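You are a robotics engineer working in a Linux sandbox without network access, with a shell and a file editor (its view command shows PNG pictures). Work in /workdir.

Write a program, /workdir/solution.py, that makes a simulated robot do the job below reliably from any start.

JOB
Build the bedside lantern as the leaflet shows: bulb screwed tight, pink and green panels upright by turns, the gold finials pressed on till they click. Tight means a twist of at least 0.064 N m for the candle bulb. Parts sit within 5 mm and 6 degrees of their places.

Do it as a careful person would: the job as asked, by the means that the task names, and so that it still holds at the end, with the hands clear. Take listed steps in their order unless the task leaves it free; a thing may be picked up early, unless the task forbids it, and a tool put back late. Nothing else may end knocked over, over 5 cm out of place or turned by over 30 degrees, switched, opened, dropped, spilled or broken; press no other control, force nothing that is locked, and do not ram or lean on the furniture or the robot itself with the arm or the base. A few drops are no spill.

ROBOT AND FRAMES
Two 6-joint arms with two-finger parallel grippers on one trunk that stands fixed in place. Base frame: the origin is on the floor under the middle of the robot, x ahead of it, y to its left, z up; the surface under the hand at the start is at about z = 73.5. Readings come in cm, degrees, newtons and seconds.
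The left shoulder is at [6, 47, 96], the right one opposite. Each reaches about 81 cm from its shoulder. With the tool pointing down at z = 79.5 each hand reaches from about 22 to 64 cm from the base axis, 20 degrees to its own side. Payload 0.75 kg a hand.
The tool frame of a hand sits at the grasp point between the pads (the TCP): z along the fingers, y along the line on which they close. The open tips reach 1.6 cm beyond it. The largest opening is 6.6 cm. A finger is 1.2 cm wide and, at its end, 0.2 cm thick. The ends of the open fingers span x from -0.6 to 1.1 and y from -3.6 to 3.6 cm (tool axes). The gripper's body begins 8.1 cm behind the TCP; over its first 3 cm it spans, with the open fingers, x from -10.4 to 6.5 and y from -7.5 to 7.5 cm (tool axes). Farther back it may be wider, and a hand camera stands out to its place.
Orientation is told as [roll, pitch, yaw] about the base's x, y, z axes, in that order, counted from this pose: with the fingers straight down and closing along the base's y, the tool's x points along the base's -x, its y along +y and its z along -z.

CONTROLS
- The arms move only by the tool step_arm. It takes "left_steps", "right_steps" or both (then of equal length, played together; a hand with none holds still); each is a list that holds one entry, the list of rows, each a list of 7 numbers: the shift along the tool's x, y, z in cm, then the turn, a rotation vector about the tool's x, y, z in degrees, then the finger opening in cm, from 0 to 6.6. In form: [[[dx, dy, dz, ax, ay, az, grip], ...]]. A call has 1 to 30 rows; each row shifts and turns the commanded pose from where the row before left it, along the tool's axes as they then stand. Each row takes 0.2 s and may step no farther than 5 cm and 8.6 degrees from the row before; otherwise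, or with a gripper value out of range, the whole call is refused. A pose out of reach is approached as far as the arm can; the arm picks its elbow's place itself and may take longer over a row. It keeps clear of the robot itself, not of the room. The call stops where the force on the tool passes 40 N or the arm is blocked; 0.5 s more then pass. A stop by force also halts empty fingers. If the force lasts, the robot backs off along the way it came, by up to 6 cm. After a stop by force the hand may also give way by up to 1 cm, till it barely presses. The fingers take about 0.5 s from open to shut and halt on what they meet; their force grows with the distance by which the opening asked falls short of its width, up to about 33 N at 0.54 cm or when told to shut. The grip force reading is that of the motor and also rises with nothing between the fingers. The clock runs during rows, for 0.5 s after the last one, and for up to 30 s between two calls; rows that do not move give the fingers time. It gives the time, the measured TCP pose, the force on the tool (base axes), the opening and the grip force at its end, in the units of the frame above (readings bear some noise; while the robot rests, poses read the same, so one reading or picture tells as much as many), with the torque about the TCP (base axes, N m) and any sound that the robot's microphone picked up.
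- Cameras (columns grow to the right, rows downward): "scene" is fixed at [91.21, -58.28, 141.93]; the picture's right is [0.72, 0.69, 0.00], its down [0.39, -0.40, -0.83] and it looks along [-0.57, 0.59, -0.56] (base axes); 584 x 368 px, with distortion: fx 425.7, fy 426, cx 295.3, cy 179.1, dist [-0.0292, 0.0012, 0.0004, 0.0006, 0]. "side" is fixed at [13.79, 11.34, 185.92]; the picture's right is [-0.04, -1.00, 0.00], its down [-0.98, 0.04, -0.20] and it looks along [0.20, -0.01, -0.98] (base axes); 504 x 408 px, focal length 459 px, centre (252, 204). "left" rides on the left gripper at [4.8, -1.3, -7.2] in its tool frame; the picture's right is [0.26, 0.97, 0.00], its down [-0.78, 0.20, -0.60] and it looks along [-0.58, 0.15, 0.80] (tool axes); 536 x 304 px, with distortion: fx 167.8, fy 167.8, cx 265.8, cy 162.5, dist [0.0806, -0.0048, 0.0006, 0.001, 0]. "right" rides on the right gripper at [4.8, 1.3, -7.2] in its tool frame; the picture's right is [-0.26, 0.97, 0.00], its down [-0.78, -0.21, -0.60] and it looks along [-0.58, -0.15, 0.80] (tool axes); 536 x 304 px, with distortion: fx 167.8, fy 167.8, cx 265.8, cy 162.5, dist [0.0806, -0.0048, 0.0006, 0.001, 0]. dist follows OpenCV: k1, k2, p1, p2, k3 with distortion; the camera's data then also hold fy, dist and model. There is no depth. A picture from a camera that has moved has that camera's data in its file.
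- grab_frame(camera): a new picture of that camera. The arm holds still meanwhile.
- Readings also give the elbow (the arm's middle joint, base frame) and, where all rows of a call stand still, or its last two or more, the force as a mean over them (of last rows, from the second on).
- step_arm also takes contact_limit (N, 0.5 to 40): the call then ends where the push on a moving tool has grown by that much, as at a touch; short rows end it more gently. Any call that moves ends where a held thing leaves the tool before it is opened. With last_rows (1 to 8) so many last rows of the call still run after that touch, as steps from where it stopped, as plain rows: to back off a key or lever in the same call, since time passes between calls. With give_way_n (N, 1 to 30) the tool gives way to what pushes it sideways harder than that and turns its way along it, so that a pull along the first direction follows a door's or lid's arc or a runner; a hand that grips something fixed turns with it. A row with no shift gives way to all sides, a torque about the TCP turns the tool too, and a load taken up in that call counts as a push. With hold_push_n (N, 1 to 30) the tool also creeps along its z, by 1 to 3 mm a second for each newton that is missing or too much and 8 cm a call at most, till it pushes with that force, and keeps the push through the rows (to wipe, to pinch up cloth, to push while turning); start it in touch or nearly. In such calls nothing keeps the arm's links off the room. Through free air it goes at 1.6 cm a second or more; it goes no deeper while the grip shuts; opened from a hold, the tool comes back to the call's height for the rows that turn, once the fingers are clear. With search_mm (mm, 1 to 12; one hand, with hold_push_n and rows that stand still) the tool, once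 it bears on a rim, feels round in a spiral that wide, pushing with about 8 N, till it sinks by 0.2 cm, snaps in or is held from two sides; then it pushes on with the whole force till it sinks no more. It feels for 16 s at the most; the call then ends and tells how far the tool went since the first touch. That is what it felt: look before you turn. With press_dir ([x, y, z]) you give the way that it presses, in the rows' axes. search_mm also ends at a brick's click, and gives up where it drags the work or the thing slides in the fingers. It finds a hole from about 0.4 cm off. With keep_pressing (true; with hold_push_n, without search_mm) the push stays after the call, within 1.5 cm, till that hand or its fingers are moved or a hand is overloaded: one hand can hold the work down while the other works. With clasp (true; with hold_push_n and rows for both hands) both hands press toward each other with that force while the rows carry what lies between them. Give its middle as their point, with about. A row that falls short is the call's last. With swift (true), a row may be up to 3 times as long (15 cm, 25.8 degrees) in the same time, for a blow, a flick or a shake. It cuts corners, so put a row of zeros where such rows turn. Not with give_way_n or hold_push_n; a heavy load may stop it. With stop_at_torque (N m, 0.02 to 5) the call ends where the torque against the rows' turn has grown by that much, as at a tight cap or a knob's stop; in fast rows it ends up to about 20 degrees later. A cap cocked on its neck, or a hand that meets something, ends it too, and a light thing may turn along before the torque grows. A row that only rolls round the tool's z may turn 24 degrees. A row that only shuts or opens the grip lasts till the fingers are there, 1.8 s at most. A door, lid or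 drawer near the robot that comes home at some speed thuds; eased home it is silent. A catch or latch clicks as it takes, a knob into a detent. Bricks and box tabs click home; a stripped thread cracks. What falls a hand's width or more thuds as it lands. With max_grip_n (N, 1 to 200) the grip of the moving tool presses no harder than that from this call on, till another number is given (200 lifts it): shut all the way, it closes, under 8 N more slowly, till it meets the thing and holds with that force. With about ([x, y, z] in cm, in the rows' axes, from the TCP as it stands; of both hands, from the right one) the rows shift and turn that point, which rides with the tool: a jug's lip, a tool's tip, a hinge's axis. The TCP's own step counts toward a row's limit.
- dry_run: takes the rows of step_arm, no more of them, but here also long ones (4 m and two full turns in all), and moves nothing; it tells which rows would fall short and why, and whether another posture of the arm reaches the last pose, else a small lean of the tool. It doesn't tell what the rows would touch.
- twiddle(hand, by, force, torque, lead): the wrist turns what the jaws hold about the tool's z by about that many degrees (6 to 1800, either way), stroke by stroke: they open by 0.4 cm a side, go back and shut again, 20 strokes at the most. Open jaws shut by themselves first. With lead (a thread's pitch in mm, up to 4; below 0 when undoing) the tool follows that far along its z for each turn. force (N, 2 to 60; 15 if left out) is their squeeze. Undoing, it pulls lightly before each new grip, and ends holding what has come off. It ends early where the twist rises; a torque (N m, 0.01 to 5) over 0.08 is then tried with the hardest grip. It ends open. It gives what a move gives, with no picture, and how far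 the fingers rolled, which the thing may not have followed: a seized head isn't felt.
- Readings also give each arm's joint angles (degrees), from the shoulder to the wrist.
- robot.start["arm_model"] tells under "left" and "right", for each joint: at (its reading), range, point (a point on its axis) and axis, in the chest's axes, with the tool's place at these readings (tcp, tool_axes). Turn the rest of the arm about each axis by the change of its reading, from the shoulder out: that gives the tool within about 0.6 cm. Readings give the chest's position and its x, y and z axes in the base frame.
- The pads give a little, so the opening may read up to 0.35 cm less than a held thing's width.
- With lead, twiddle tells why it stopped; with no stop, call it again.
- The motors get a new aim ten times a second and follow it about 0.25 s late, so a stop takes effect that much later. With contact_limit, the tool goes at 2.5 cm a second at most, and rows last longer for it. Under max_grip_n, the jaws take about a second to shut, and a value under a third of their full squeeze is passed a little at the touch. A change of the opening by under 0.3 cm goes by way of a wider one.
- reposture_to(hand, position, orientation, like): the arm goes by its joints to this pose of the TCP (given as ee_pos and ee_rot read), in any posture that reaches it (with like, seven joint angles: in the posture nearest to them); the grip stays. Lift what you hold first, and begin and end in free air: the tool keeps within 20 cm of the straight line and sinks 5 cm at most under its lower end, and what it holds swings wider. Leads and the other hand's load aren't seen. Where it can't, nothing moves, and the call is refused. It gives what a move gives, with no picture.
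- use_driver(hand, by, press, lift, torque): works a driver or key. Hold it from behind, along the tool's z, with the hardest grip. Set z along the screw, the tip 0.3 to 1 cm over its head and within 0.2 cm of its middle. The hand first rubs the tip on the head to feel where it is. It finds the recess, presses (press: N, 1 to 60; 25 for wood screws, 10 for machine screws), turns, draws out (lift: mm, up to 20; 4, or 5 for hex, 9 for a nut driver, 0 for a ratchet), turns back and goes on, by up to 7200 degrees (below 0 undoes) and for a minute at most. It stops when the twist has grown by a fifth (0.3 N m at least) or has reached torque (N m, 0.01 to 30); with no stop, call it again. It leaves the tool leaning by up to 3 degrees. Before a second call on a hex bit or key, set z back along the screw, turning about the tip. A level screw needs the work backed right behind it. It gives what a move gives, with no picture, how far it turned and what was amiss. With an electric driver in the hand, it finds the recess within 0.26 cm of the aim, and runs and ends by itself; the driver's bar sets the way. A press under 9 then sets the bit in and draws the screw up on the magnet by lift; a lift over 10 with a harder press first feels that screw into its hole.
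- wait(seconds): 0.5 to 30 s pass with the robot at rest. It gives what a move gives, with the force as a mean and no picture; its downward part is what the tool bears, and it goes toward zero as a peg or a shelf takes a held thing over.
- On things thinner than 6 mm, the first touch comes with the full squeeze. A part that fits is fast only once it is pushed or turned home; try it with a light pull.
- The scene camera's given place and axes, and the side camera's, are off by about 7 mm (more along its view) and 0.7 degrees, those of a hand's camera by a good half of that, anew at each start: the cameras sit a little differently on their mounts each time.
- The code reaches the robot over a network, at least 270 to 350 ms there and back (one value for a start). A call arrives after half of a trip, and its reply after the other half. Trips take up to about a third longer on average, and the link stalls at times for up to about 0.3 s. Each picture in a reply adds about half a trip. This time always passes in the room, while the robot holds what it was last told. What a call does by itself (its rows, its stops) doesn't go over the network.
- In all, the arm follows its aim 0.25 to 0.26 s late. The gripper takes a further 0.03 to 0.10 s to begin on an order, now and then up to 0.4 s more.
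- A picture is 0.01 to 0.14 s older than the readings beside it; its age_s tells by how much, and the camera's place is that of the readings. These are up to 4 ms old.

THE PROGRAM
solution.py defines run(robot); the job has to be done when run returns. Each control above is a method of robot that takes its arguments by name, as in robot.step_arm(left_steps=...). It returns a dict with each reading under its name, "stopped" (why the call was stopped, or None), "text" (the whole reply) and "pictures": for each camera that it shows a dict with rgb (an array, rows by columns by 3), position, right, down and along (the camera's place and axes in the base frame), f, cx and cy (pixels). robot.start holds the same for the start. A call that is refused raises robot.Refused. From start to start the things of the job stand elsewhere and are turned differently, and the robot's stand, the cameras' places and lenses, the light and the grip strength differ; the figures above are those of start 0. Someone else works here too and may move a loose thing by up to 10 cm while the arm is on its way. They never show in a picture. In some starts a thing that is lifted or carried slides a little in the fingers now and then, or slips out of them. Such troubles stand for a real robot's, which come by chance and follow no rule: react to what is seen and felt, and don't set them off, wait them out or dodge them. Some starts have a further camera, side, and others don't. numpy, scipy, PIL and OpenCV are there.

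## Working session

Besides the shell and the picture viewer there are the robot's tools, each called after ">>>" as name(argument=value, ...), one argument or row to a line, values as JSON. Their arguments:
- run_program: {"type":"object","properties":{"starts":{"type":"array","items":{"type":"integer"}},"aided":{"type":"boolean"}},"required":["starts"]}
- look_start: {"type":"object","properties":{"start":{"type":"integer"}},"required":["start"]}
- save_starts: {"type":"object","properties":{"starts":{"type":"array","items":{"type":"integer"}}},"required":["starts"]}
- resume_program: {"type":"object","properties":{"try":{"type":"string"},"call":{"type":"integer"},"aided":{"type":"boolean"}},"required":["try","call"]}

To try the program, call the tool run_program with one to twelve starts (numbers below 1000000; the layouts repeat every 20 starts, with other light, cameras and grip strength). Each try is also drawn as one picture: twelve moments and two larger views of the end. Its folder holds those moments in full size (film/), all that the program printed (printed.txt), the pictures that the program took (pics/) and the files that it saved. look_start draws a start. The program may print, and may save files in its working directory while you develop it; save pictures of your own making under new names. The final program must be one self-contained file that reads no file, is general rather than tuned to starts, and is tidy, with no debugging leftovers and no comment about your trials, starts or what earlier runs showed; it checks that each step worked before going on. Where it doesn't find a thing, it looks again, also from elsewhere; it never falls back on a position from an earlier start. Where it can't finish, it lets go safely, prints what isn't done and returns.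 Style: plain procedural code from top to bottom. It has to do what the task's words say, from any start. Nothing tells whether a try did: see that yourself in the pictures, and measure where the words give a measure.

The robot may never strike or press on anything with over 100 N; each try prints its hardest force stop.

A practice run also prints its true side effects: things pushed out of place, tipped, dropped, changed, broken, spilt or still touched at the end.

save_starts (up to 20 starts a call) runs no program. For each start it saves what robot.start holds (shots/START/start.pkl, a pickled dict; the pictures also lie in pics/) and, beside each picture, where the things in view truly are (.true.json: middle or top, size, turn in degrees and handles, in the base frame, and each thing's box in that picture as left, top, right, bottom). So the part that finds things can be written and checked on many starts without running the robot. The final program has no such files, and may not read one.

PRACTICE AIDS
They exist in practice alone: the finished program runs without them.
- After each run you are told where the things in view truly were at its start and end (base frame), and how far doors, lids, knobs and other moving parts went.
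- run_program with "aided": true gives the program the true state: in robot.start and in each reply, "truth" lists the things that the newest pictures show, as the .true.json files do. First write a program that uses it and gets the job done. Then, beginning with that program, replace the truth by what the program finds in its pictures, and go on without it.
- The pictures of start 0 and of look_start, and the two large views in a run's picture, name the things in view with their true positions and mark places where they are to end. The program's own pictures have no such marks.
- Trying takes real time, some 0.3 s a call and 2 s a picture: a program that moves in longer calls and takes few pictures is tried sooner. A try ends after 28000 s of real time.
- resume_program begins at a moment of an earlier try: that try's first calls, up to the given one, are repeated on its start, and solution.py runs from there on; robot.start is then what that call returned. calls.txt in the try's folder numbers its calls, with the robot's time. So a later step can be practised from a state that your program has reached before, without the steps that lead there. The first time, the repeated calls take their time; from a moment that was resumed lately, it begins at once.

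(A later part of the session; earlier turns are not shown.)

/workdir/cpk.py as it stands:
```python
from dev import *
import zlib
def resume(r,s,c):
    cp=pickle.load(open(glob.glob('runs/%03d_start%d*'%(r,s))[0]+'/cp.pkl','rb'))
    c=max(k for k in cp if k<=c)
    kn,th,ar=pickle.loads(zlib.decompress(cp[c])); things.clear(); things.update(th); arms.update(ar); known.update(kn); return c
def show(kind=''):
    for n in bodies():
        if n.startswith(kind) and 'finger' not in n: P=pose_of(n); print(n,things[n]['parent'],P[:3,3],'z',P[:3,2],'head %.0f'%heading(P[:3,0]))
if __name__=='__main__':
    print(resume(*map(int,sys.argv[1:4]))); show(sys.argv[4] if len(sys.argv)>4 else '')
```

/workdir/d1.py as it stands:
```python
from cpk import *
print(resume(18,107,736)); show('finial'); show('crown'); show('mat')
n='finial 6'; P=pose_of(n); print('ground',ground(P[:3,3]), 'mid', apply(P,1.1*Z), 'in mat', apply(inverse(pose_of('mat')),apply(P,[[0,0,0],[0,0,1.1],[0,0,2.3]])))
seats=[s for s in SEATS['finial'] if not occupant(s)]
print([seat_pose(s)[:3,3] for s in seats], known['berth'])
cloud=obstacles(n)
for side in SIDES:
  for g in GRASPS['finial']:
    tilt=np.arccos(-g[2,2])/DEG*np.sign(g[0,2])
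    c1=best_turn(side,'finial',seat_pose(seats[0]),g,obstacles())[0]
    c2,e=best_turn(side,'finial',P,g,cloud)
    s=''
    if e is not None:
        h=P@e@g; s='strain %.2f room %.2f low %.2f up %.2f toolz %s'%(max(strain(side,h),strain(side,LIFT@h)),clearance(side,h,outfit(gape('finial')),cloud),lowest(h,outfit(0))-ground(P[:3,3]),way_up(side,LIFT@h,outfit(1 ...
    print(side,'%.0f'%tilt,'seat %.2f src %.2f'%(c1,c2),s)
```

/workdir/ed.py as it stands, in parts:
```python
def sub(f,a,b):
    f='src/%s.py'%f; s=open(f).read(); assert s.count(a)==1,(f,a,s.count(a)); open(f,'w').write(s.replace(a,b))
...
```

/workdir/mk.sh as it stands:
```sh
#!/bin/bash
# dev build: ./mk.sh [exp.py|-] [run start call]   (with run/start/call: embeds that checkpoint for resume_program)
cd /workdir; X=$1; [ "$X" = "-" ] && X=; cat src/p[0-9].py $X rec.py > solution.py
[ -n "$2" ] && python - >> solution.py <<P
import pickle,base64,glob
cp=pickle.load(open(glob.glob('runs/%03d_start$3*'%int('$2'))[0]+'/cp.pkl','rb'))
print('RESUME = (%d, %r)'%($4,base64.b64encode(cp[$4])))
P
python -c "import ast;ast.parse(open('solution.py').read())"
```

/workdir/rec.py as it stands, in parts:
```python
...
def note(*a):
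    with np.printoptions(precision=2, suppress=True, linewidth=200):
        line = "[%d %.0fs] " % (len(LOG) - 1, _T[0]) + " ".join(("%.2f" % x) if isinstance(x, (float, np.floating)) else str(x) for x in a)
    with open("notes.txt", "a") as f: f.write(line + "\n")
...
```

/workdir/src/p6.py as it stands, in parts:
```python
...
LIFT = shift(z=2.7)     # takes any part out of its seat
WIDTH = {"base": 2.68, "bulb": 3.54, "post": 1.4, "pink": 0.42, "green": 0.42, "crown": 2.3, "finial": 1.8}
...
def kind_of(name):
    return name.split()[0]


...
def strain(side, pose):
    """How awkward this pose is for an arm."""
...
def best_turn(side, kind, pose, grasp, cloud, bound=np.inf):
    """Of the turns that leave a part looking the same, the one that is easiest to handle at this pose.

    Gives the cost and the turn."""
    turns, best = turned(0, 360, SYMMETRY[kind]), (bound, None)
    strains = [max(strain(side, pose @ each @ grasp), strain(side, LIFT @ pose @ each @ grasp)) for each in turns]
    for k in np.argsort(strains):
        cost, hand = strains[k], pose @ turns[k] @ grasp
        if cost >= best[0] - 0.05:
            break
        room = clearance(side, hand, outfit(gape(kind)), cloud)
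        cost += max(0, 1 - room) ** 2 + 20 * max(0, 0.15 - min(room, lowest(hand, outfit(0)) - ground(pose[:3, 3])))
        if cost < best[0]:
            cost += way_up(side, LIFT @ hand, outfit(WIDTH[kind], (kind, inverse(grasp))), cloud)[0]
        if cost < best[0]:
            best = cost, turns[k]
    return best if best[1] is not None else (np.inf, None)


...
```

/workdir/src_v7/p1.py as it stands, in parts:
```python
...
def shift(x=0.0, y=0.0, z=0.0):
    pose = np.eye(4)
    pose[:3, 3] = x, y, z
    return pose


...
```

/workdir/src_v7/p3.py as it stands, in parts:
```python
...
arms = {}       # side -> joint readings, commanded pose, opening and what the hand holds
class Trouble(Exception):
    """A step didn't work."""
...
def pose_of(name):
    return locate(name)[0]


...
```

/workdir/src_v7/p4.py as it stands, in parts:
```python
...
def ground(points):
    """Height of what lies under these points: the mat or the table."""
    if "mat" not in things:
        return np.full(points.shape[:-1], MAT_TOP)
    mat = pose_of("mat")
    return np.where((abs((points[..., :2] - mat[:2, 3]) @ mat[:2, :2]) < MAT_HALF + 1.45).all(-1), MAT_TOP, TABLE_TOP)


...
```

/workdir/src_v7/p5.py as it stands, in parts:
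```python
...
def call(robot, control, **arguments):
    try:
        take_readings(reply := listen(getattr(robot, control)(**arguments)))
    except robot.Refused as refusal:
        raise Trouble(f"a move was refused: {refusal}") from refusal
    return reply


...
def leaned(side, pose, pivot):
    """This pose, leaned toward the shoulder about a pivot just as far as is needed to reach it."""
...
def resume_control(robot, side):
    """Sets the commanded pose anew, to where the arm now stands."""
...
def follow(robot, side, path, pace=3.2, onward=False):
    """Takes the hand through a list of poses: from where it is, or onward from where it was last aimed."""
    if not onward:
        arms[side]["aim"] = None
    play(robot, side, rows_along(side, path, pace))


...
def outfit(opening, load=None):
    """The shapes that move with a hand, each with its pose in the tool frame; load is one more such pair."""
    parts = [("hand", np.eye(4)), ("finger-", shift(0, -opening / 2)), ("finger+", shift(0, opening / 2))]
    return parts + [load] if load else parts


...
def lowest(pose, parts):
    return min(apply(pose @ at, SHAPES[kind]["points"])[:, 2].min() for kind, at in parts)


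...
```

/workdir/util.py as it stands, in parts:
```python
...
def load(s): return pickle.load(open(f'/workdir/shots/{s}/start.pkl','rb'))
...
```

```bash
cd /workdir && cat ed.py && python - <<'E'
from ed import *
sub('p6','''    strains = [max(strain(side, pose @ each @ grasp), strain(side, LIFT @ pose @ each @ grasp)) for each in turns]
''','''    strains = [max(strain(side, pose @ each @ grasp), strain(side, LIFT @ pose @ each @ grasp)) for each in turns]
    floor = min(ground(pose[:3, 3]), lowest(pose, [(kind, np.eye(4))]))
''')
sub('p6','lowest(hand, outfit(0)) - ground(pose[:3, 3])))','lowest(hand, outfit(0)) - floor))')
E
python d1.py | grep right; for s in 113 100 107 110 111 112 108 106 102 103 115 118; do echo == $s; grep -E "stroke|\] bulb " runs/018_start$s/notes.txt | cut -c1-130 | tail -6; done
```

```text
def sub(f,a,b):
    f='src/%s.py'%f; s=open(f).read(); assert s.count(a)==1,(f,a,s.count(a)); open(f,'w').write(s.replace(a,b))
def between(f,a,b,new):
    f='src/%s.py'%f; s=open(f).read(); assert s.count(a)==1,(f,a,s.count(a)); i=s.index(a); j=s.index(b,i) if b else len(s); open(f,'w').write(s[:i]+new+s[j:])
right 0 seat 0.72 src inf 
right 15 seat 0.76 src 139.28 strain 0.68 room 0.31 low -7.76 up 0.00 toolz [-0.05  0.96 -0.26]
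right 28 seat 0.71 src 80.03 strain 0.59 room 0.23 low -4.79 up 0.01 toolz [-0.05  0.88 -0.47]
right 40 seat 1.11 src 20.60 strain 0.51 room 0.43 low -1.84 up 0.04 toolz [-0.04  0.76 -0.64]
right -15 seat 0.65 src 70.99 strain 1.27 room 0.33 low -4.31 up 0.00 toolz [-0.05  0.96 -0.26]
right -28 seat 0.56 src 26.73 strain 1.16 room 0.40 low -2.11 up 0.00 toolz [-0.05  0.88 -0.47]
right -40 seat 0.85 src 6.96 strain 1.04 room 0.44 low -1.13 up 0.08 toolz [-0.04  0.76 -0.64]
right 48 seat 0.94 src 0.63 strain 0.44 room 0.56 low -0.67 up 0.00 toolz [-0.04  0.67 -0.74]
right 58 seat 1.25 src 0.47 strain 0.35 room 0.66 low -0.67 up 0.00 toolz [-0.03  0.53 -0.85]
right -48 seat 0.77 src 2.91 strain 0.93 room 0.61 low -0.94 up 0.00 toolz [-0.04  0.67 -0.74]
right -58 seat 0.84 src 2.44 strain 0.78 room 0.65 low -0.93 up 0.00 toolz [-0.03  0.53 -0.85]
== 113
[88 223s] stroke -239.31 [0.05, -0.06, 0.0] [-1.1  0.6 16.3] 3.06
[92 234s] bulb [ 0.03  0.01 -0.88] 1.45 [28.42  3.88] 30.35
[97 245s] stroke -126.35 [0.21, 0.1, -0.15] [ 2.2 -4.9  9.3] 3.03
[100 251s] bulb [ 0.03  0.02 -1.  ] 1.37 [28.22  4.04] 30.12
[105 258s] stroke -3.24 [0.14, 0.15, -0.11] [ 0.3 -1.1  4.4] 3.35
[108 261s] bulb [ 0.03  0.01 -0.99] 1.34 [28.13  4.17] 29.98
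== 100
[96 224s] stroke -239.41 [0.25, 0.22, 0.06] [ 5.4 -5.6 11.2] 3.32
[101 235s] bulb [ 0.01  0.02 -0.92] 1.19 [39.36  9.49] 31.14
[106 247s] stroke -124.39 [0.14, 0.11, -0.13] [ 0.6 -0.4  6.1] 3.37
[110 253s] bulb [ 0.01  0.02 -1.01] 1.25 [39.27  9.59] 31.23
[115 261s] stroke -2.24 [0.0, 0.02, -0.12] [-2.3  3.5  3.1] 3.33
[119 264s] bulb [ 0.01  0.02 -1.02] 1.32 [39.28  9.58] 31.18
== 107
[124 282s] stroke 239.56 [0.08, -0.15, 0.07] [ 0.1 -1.2 13.3] 3.14
[129 293s] bulb [ 0.02  0.03 -0.91] 1.16 [37.27 -1.44] 30.01
[134 306s] stroke 124.50 [0.03, 0.2, -0.12] [3.6 4.4 5.6] 3.10
[138 312s] bulb [ 0.03  0.03 -1.01] 1.04 [37.22 -1.55] 30.10
[143 321s] stroke 4.97 [-0.14, -0.16, -0.13] [3.4 4.3 6.2] 3.35
[147 324s] bulb [ 0.03  0.03 -1.01] 1.05 [37.2 -1.6] 30.27
== 110
[96 206s] stroke -239.91 [-0.17, -0.16, 0.04] [ 1.  -1.5  7.3] 3.13
[101 217s] bulb [ 0.01  0.02 -0.88] 1.29 [37.31 10.01] 30.00
[106 229s] stroke -129.53 [0.14, 0.2, -0.14] [ 2.7 -3.1  5.5] 3.02
[110 235s] bulb [ 0.01  0.02 -0.98] 1.23 [37.16 10.16] 29.78
[115 243s] stroke -3.29 [-0.23, -0.09, -0.06] [ 2.4 -2.6  6.1] 3.33
[119 245s] bulb [ 0.01  0.02 -1.  ] 1.25 [37.16 10.16] 29.76
== 111
[111 246s] stroke 239.80 [0.1, 0.01, -0.02] [1.1 2.5 8.3] 3.04
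[116 258s] bulb [ 0.03  0.03 -0.96] 1.25 [31.85 -0.55] 29.89
[121 269s] stroke 127.81 [-0.22, 0.0, -0.15] [2.8 4.8 5.4] 3.01
[125 275s] bulb [ 0.03  0.03 -1.06] 1.30 [31.73 -0.71] 29.50
[130 283s] stroke 3.68 [0.19, -0.01, -0.16] [1.6 3.3 5.5] 3.22
[134 285s] bulb [ 0.03  0.03 -1.07] 1.39 [31.68 -0.79] 29.65
== 112
[95 218s] stroke -239.75 [-0.15, -0.16, 0.01] [-0.3 -0.1 10.7] 3.11
[100 229s] bulb [ 0.01  0.02 -0.92] 1.48 [37.53  5.87] 29.69
[105 240s] stroke -128.15 [0.14, 0.28, -0.12] [ 2.3 -2.6  6.1] 3.19
[109 247s] bulb [ 0.    0.02 -1.04] 1.50 [37.26  6.14] 29.92
[114 254s] stroke -2.93 [0.18, 0.31, -0.06] [ 2.5 -2.5  6.8] 3.35
[118 257s] bulb [ 0.    0.02 -1.05] 1.51 [37.27  6.14] 29.94
== 108
[108 228s] stroke 239.50 [0.14, -0.15, 0.02] [-0.5 -2.7  8.2] 3.28
[113 239s] bulb [ 0.04  0.04 -0.91] 0.69 [44.22 -3.77] 57.32
[118 252s] stroke 125.27 [-0.18, 0.17, -0.12] [-0.5 -1.6  4.2] 3.27
[122 258s] bulb [ 0.04  0.05 -1.  ] 0.55 [43.8  -4.29] 58.65
[127 266s] stroke 3.83 [0.26, -0.21, -0.12] [7.1 7.9 8.5] 3.33
[131 269s] bulb [ 0.04  0.05 -1.  ] 0.61 [43.8  -4.37] 59.27
== 106
[94 222s] stroke -239.45 [0.04, 0.06, 0.05] [ 2.4 -3.9 10. ] 3.15
[98 233s] bulb [ 0.03  0.04 -0.91] 1.15 [39.1   1.21] 29.60
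[103 244s] stroke -128.04 [0.06, 0.17, -0.13] [ 1.6 -3.7  6.9] 3.13
[106 250s] bulb [ 0.03  0.04 -1.01] 1.14 [38.91  1.43] 29.55
[111 257s] stroke -4.09 [0.01, 0.17, -0.12] [ 2.8 -2.5  6.8] 3.30
[114 260s] bulb [ 0.03  0.04 -1.02] 1.12 [38.86  1.53] 29.74
== 102
[122 275s] stroke -239.55 [-0.19, -0.14, 0.0] [-1.2  0.2  8.6] 3.12
[126 286s] bulb [ 0.02  0.05 -0.92] 1.25 [37.72  5.73] 30.04
[131 297s] stroke -122.60 [-0.02, -0.03, -0.17] [ 1.3 -3.   6.5] 3.13
[134 302s] bulb [ 0.02  0.04 -1.03] 1.30 [37.64  5.84] 29.84
[139 310s] stroke -7.65 [-0.09, 0.1, -0.12] [ 4.2 -4.2  8.5] 3.35
[142 312s] bulb [ 0.02  0.04 -1.03] 1.39 [37.63  5.82] 29.89
== 103
[98 231s] stroke -239.71 [-0.13, -0.07, 0.03] [-3.8  3.7 12.8] 3.18
[102 242s] bulb [ 0.02  0.   -0.93] 1.66 [36.41  0.48] 30.19
[107 254s] stroke -143.20 [0.09, 0.01, -0.15] [ 2.5 -4.3  6.2] 3.08
[110 261s] bulb [ 0.02  0.   -1.04] 1.64 [36.31  0.6 ] 30.25
[115 268s] stroke -2.15 [0.34, 0.18, -0.18] [ 2.5 -4.4  5.6] 3.32
[118 271s] bulb [ 0.02 -0.   -1.05] 1.74 [36.29  0.62] 30.35
== 115
[124 274s] stroke 239.84 [0.08, 0.01, 0.03] [ 1.4 -0.3  8.2] 3.00
[129 285s] bulb [-0.02  0.06 -0.92] 0.52 [37.47 -1.04] 28.91
[134 298s] stroke 121.26 [-0.06, 0.06, -0.12] [1.8 2.5 6.5] 3.18
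[138 304s] bulb [-0.02  0.06 -1.01] 0.43 [37.36 -1.27] 28.76
[143 312s] stroke 3.94 [0.14, -0.05, -0.15] [2.8 3.8 5.8] 3.31
[147 315s] bulb [-0.02  0.06 -1.02] 0.51 [37.36 -1.27] 28.71
== 118
[96 214s] stroke 239.47 [0.25, -0.3, 0.06] [-2.1 -4.9  8.4] 3.30
[101 225s] bulb [-0.02  0.06 -0.91] 0.83 [39.18 -0.34] 24.30
[106 236s] stroke 127.39 [0.04, 0.02, -0.13] [3.  3.7 4.4] 3.18
[110 242s] bulb [-0.02  0.06 -1.01] 0.96 [39.16 -0.37] 24.38
[115 249s] stroke 1.71 [-0.15, 0.15, -0.16] [3.3 4.2 6.9] 3.34
[119 252s] bulb [-0.02  0.06 -1.03] 1.10 [39.17 -0.37] 24.28
```

```bash
cd /workdir && for r in 017 018; do for d in runs/${r}_start*; do echo "$d $(grep -c TROUBLE $d/notes.txt) $(tail -1 $d/notes.txt)"; grep TROUBLE $d/notes.txt | head -3 | cut -c1-150; done; done; du -sh runs; df -h . | tail -1
```

```text
runs/017_start80 2 [741 1275s] cpu 101.52
[588 989s] TROUBLE the finial 3 doesn't lie as it seemed
[699 1195s] TROUBLE the finial 6 doesn't lie as it seemed
runs/017_start81 0 [726 1192s] cpu 101.58
runs/017_start84 0 [735 1310s] cpu 113.39
runs/017_start85 1 [782 1349s] cpu 117.07
[617 1062s] TROUBLE the finial 2 isn't where it was
runs/017_start89 0 [737 1269s] cpu 111.94
runs/017_start93 12 [744 1342s] cpu 143.78
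[531 927s] TROUBLE the finial 1 isn't where it was
[668 1177s] TROUBLE there is no way to bring the finial 5 to its place
[676 1192s] TROUBLE there is no way to bring the finial 5 to its place
runs/017_start94 1 [743 1248s] cpu 99.93
[627 1042s] TROUBLE the finial 5 isn't where it was
runs/017_start95 2 [865 1522s] cpu 156.73
[703 1227s] TROUBLE no finial could be put in its place
[766 1335s] TROUBLE no finial could be put in its place
runs/017_start96 0 [777 1364s] cpu 116.48
runs/017_start97 2 [813 1373s] cpu 128.23
[537 886s] TROUBLE a green doesn't sit as it should
[698 1167s] TROUBLE the finial 4 isn't where it was
runs/017_start98 2 [842 1438s] cpu 132.72
[37 81s] TROUBLE the bulb isn't where it was
[458 776s] TROUBLE a pink doesn't sit as it should
runs/017_start99 1 [741 1282s] cpu 119.89
[535 917s] TROUBLE the crown isn't where it was
runs/018_start100 1 [702 1228s] cpu 116.84
[661 1149s] TROUBLE the finial 6 doesn't lie as it seemed
runs/018_start102 0 [753 1303s] cpu 142.11
runs/018_start103 1 [744 1344s] cpu 130.91
[679 1229s] TROUBLE the finial 6 isn't where it was
runs/018_start106 0 [725 1282s] cpu 134.85
runs/018_start107 12 [826 1540s] cpu 230.61
[736 1325s] TROUBLE there is no way to bring the finial 6 to its place
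[744 1345s] TROUBLE there is no way to bring the finial 6 to its place
[752 1363s] TROUBLE there is no way to bring the finial 6 to its place
runs/018_start108 1 [802 1405s] cpu 124.77
[664 1168s] TROUBLE the finial 6 isn't where it was
runs/018_start110 1 [706 1183s] cpu 106.85
[641 1072s] TROUBLE the finial 3 isn't where it was
runs/018_start111 2 [762 1350s] cpu 134.99
[37 92s] TROUBLE the bulb isn't where it was
[720 1274s] TROUBLE the finial 6 doesn't lie as it seemed
runs/018_start112 1 [739 1307s] cpu 138.11
[536 925s] TROUBLE the crown isn't where it was
runs/018_start113 0 [691 1214s] cpu 127.63
runs/018_start115 1 [793 1390s] cpu 154.09
[186 379s] TROUBLE the post 2 isn't where it was
runs/018_start118 0 [747 1312s] cpu 122.96
4.6G	runs
/dev/vda        252G  6.2G   75G   8% /
```

```bash
cd /workdir && grep -h -o "heard:[^']*" runs/018_*/notes.txt | sort | uniq -c | sort -rn | head; cat > drop.py <<'E'


# dev only: injected drops
_DROP = {}
_PLANS = [dict(post=(1, 'low'), finial=(1, 'low'), crown=(0, 'low')),
          dict(post=(2, 'high'), finial=(2, 'high')),
          dict(bulb=(0, 'low'), post=(4, 'mid'), finial=(0, 'mid')),
          dict(pink=(1, 'low'), green=(1, 'low'), crown=(0, 'mid'), finial=(3, 'low')),
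          dict(post=(0, 'low'), green=(0, 'mid')),
          dict(post=(5, 'mid'), finial=(4, 'mid'), crown=(0, 'high'))]
def _maybe_drop(robot, side, where):
    name = arms[side]["held"]
    if not name: return
    kind = kind_of(name)
    if _DROP["plan"].get(kind) == (_DROP.get(kind, 0) - 1, where):
        del _DROP["plan"][kind]
        if where == 'mid': follow(robot, side, [leaned(side, shift(z=4) @ pose_of(side), pose_of(side)[:3, 3])], 1.5)
        note("DROP", name, where, pose_of(name)[:3, 3]); print("DROP", name, where)
        g = min(6.6, WIDTH[kind] + 1.2)
        call(robot, "step_arm", **{side + "_steps": [[[0, 0, 0, 0, 0, 0, g]] * 4 + [[0, 0, 0, 0, 0, 0, 0]] * 4]})
        resume_control(robot, side)
        raise Trouble("dropped on purpose")
_pick = pick
def pick(robot, side, name, grasp):
    if "plan" not in _DROP:
        k = int(round(sum(abs(x) for x in robot.start["left_ee_pos"] + robot.start["right_ee_pos"]) * 100)) % len(_PLANS)
        _DROP["plan"] = dict(_PLANS[k]); note("PLAN", k, _DROP["plan"])
    _pick(robot, side, name, grasp)
    _DROP[kind_of(name)] = _DROP.get(kind_of(name), 0) + 1
    _maybe_drop(robot, side, 'low'); _maybe_drop(robot, side, 'mid')
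_rise = rise
def rise(robot, side, pace=2.4):
    _rise(robot, side, pace)
    if "plan" in _DROP: _maybe_drop(robot, side, 'high')
E
python - <<'E'
import pickle,glob
L=pickle.load(open(glob.glob('/workdir/runs/018_start113/log.pkl')[0],'rb'))
print(type(L[0]['out']['left_ee_pos']))
E
./mk.sh drop.py
```

```text
     71 heard: snap
<class 'list'>
```

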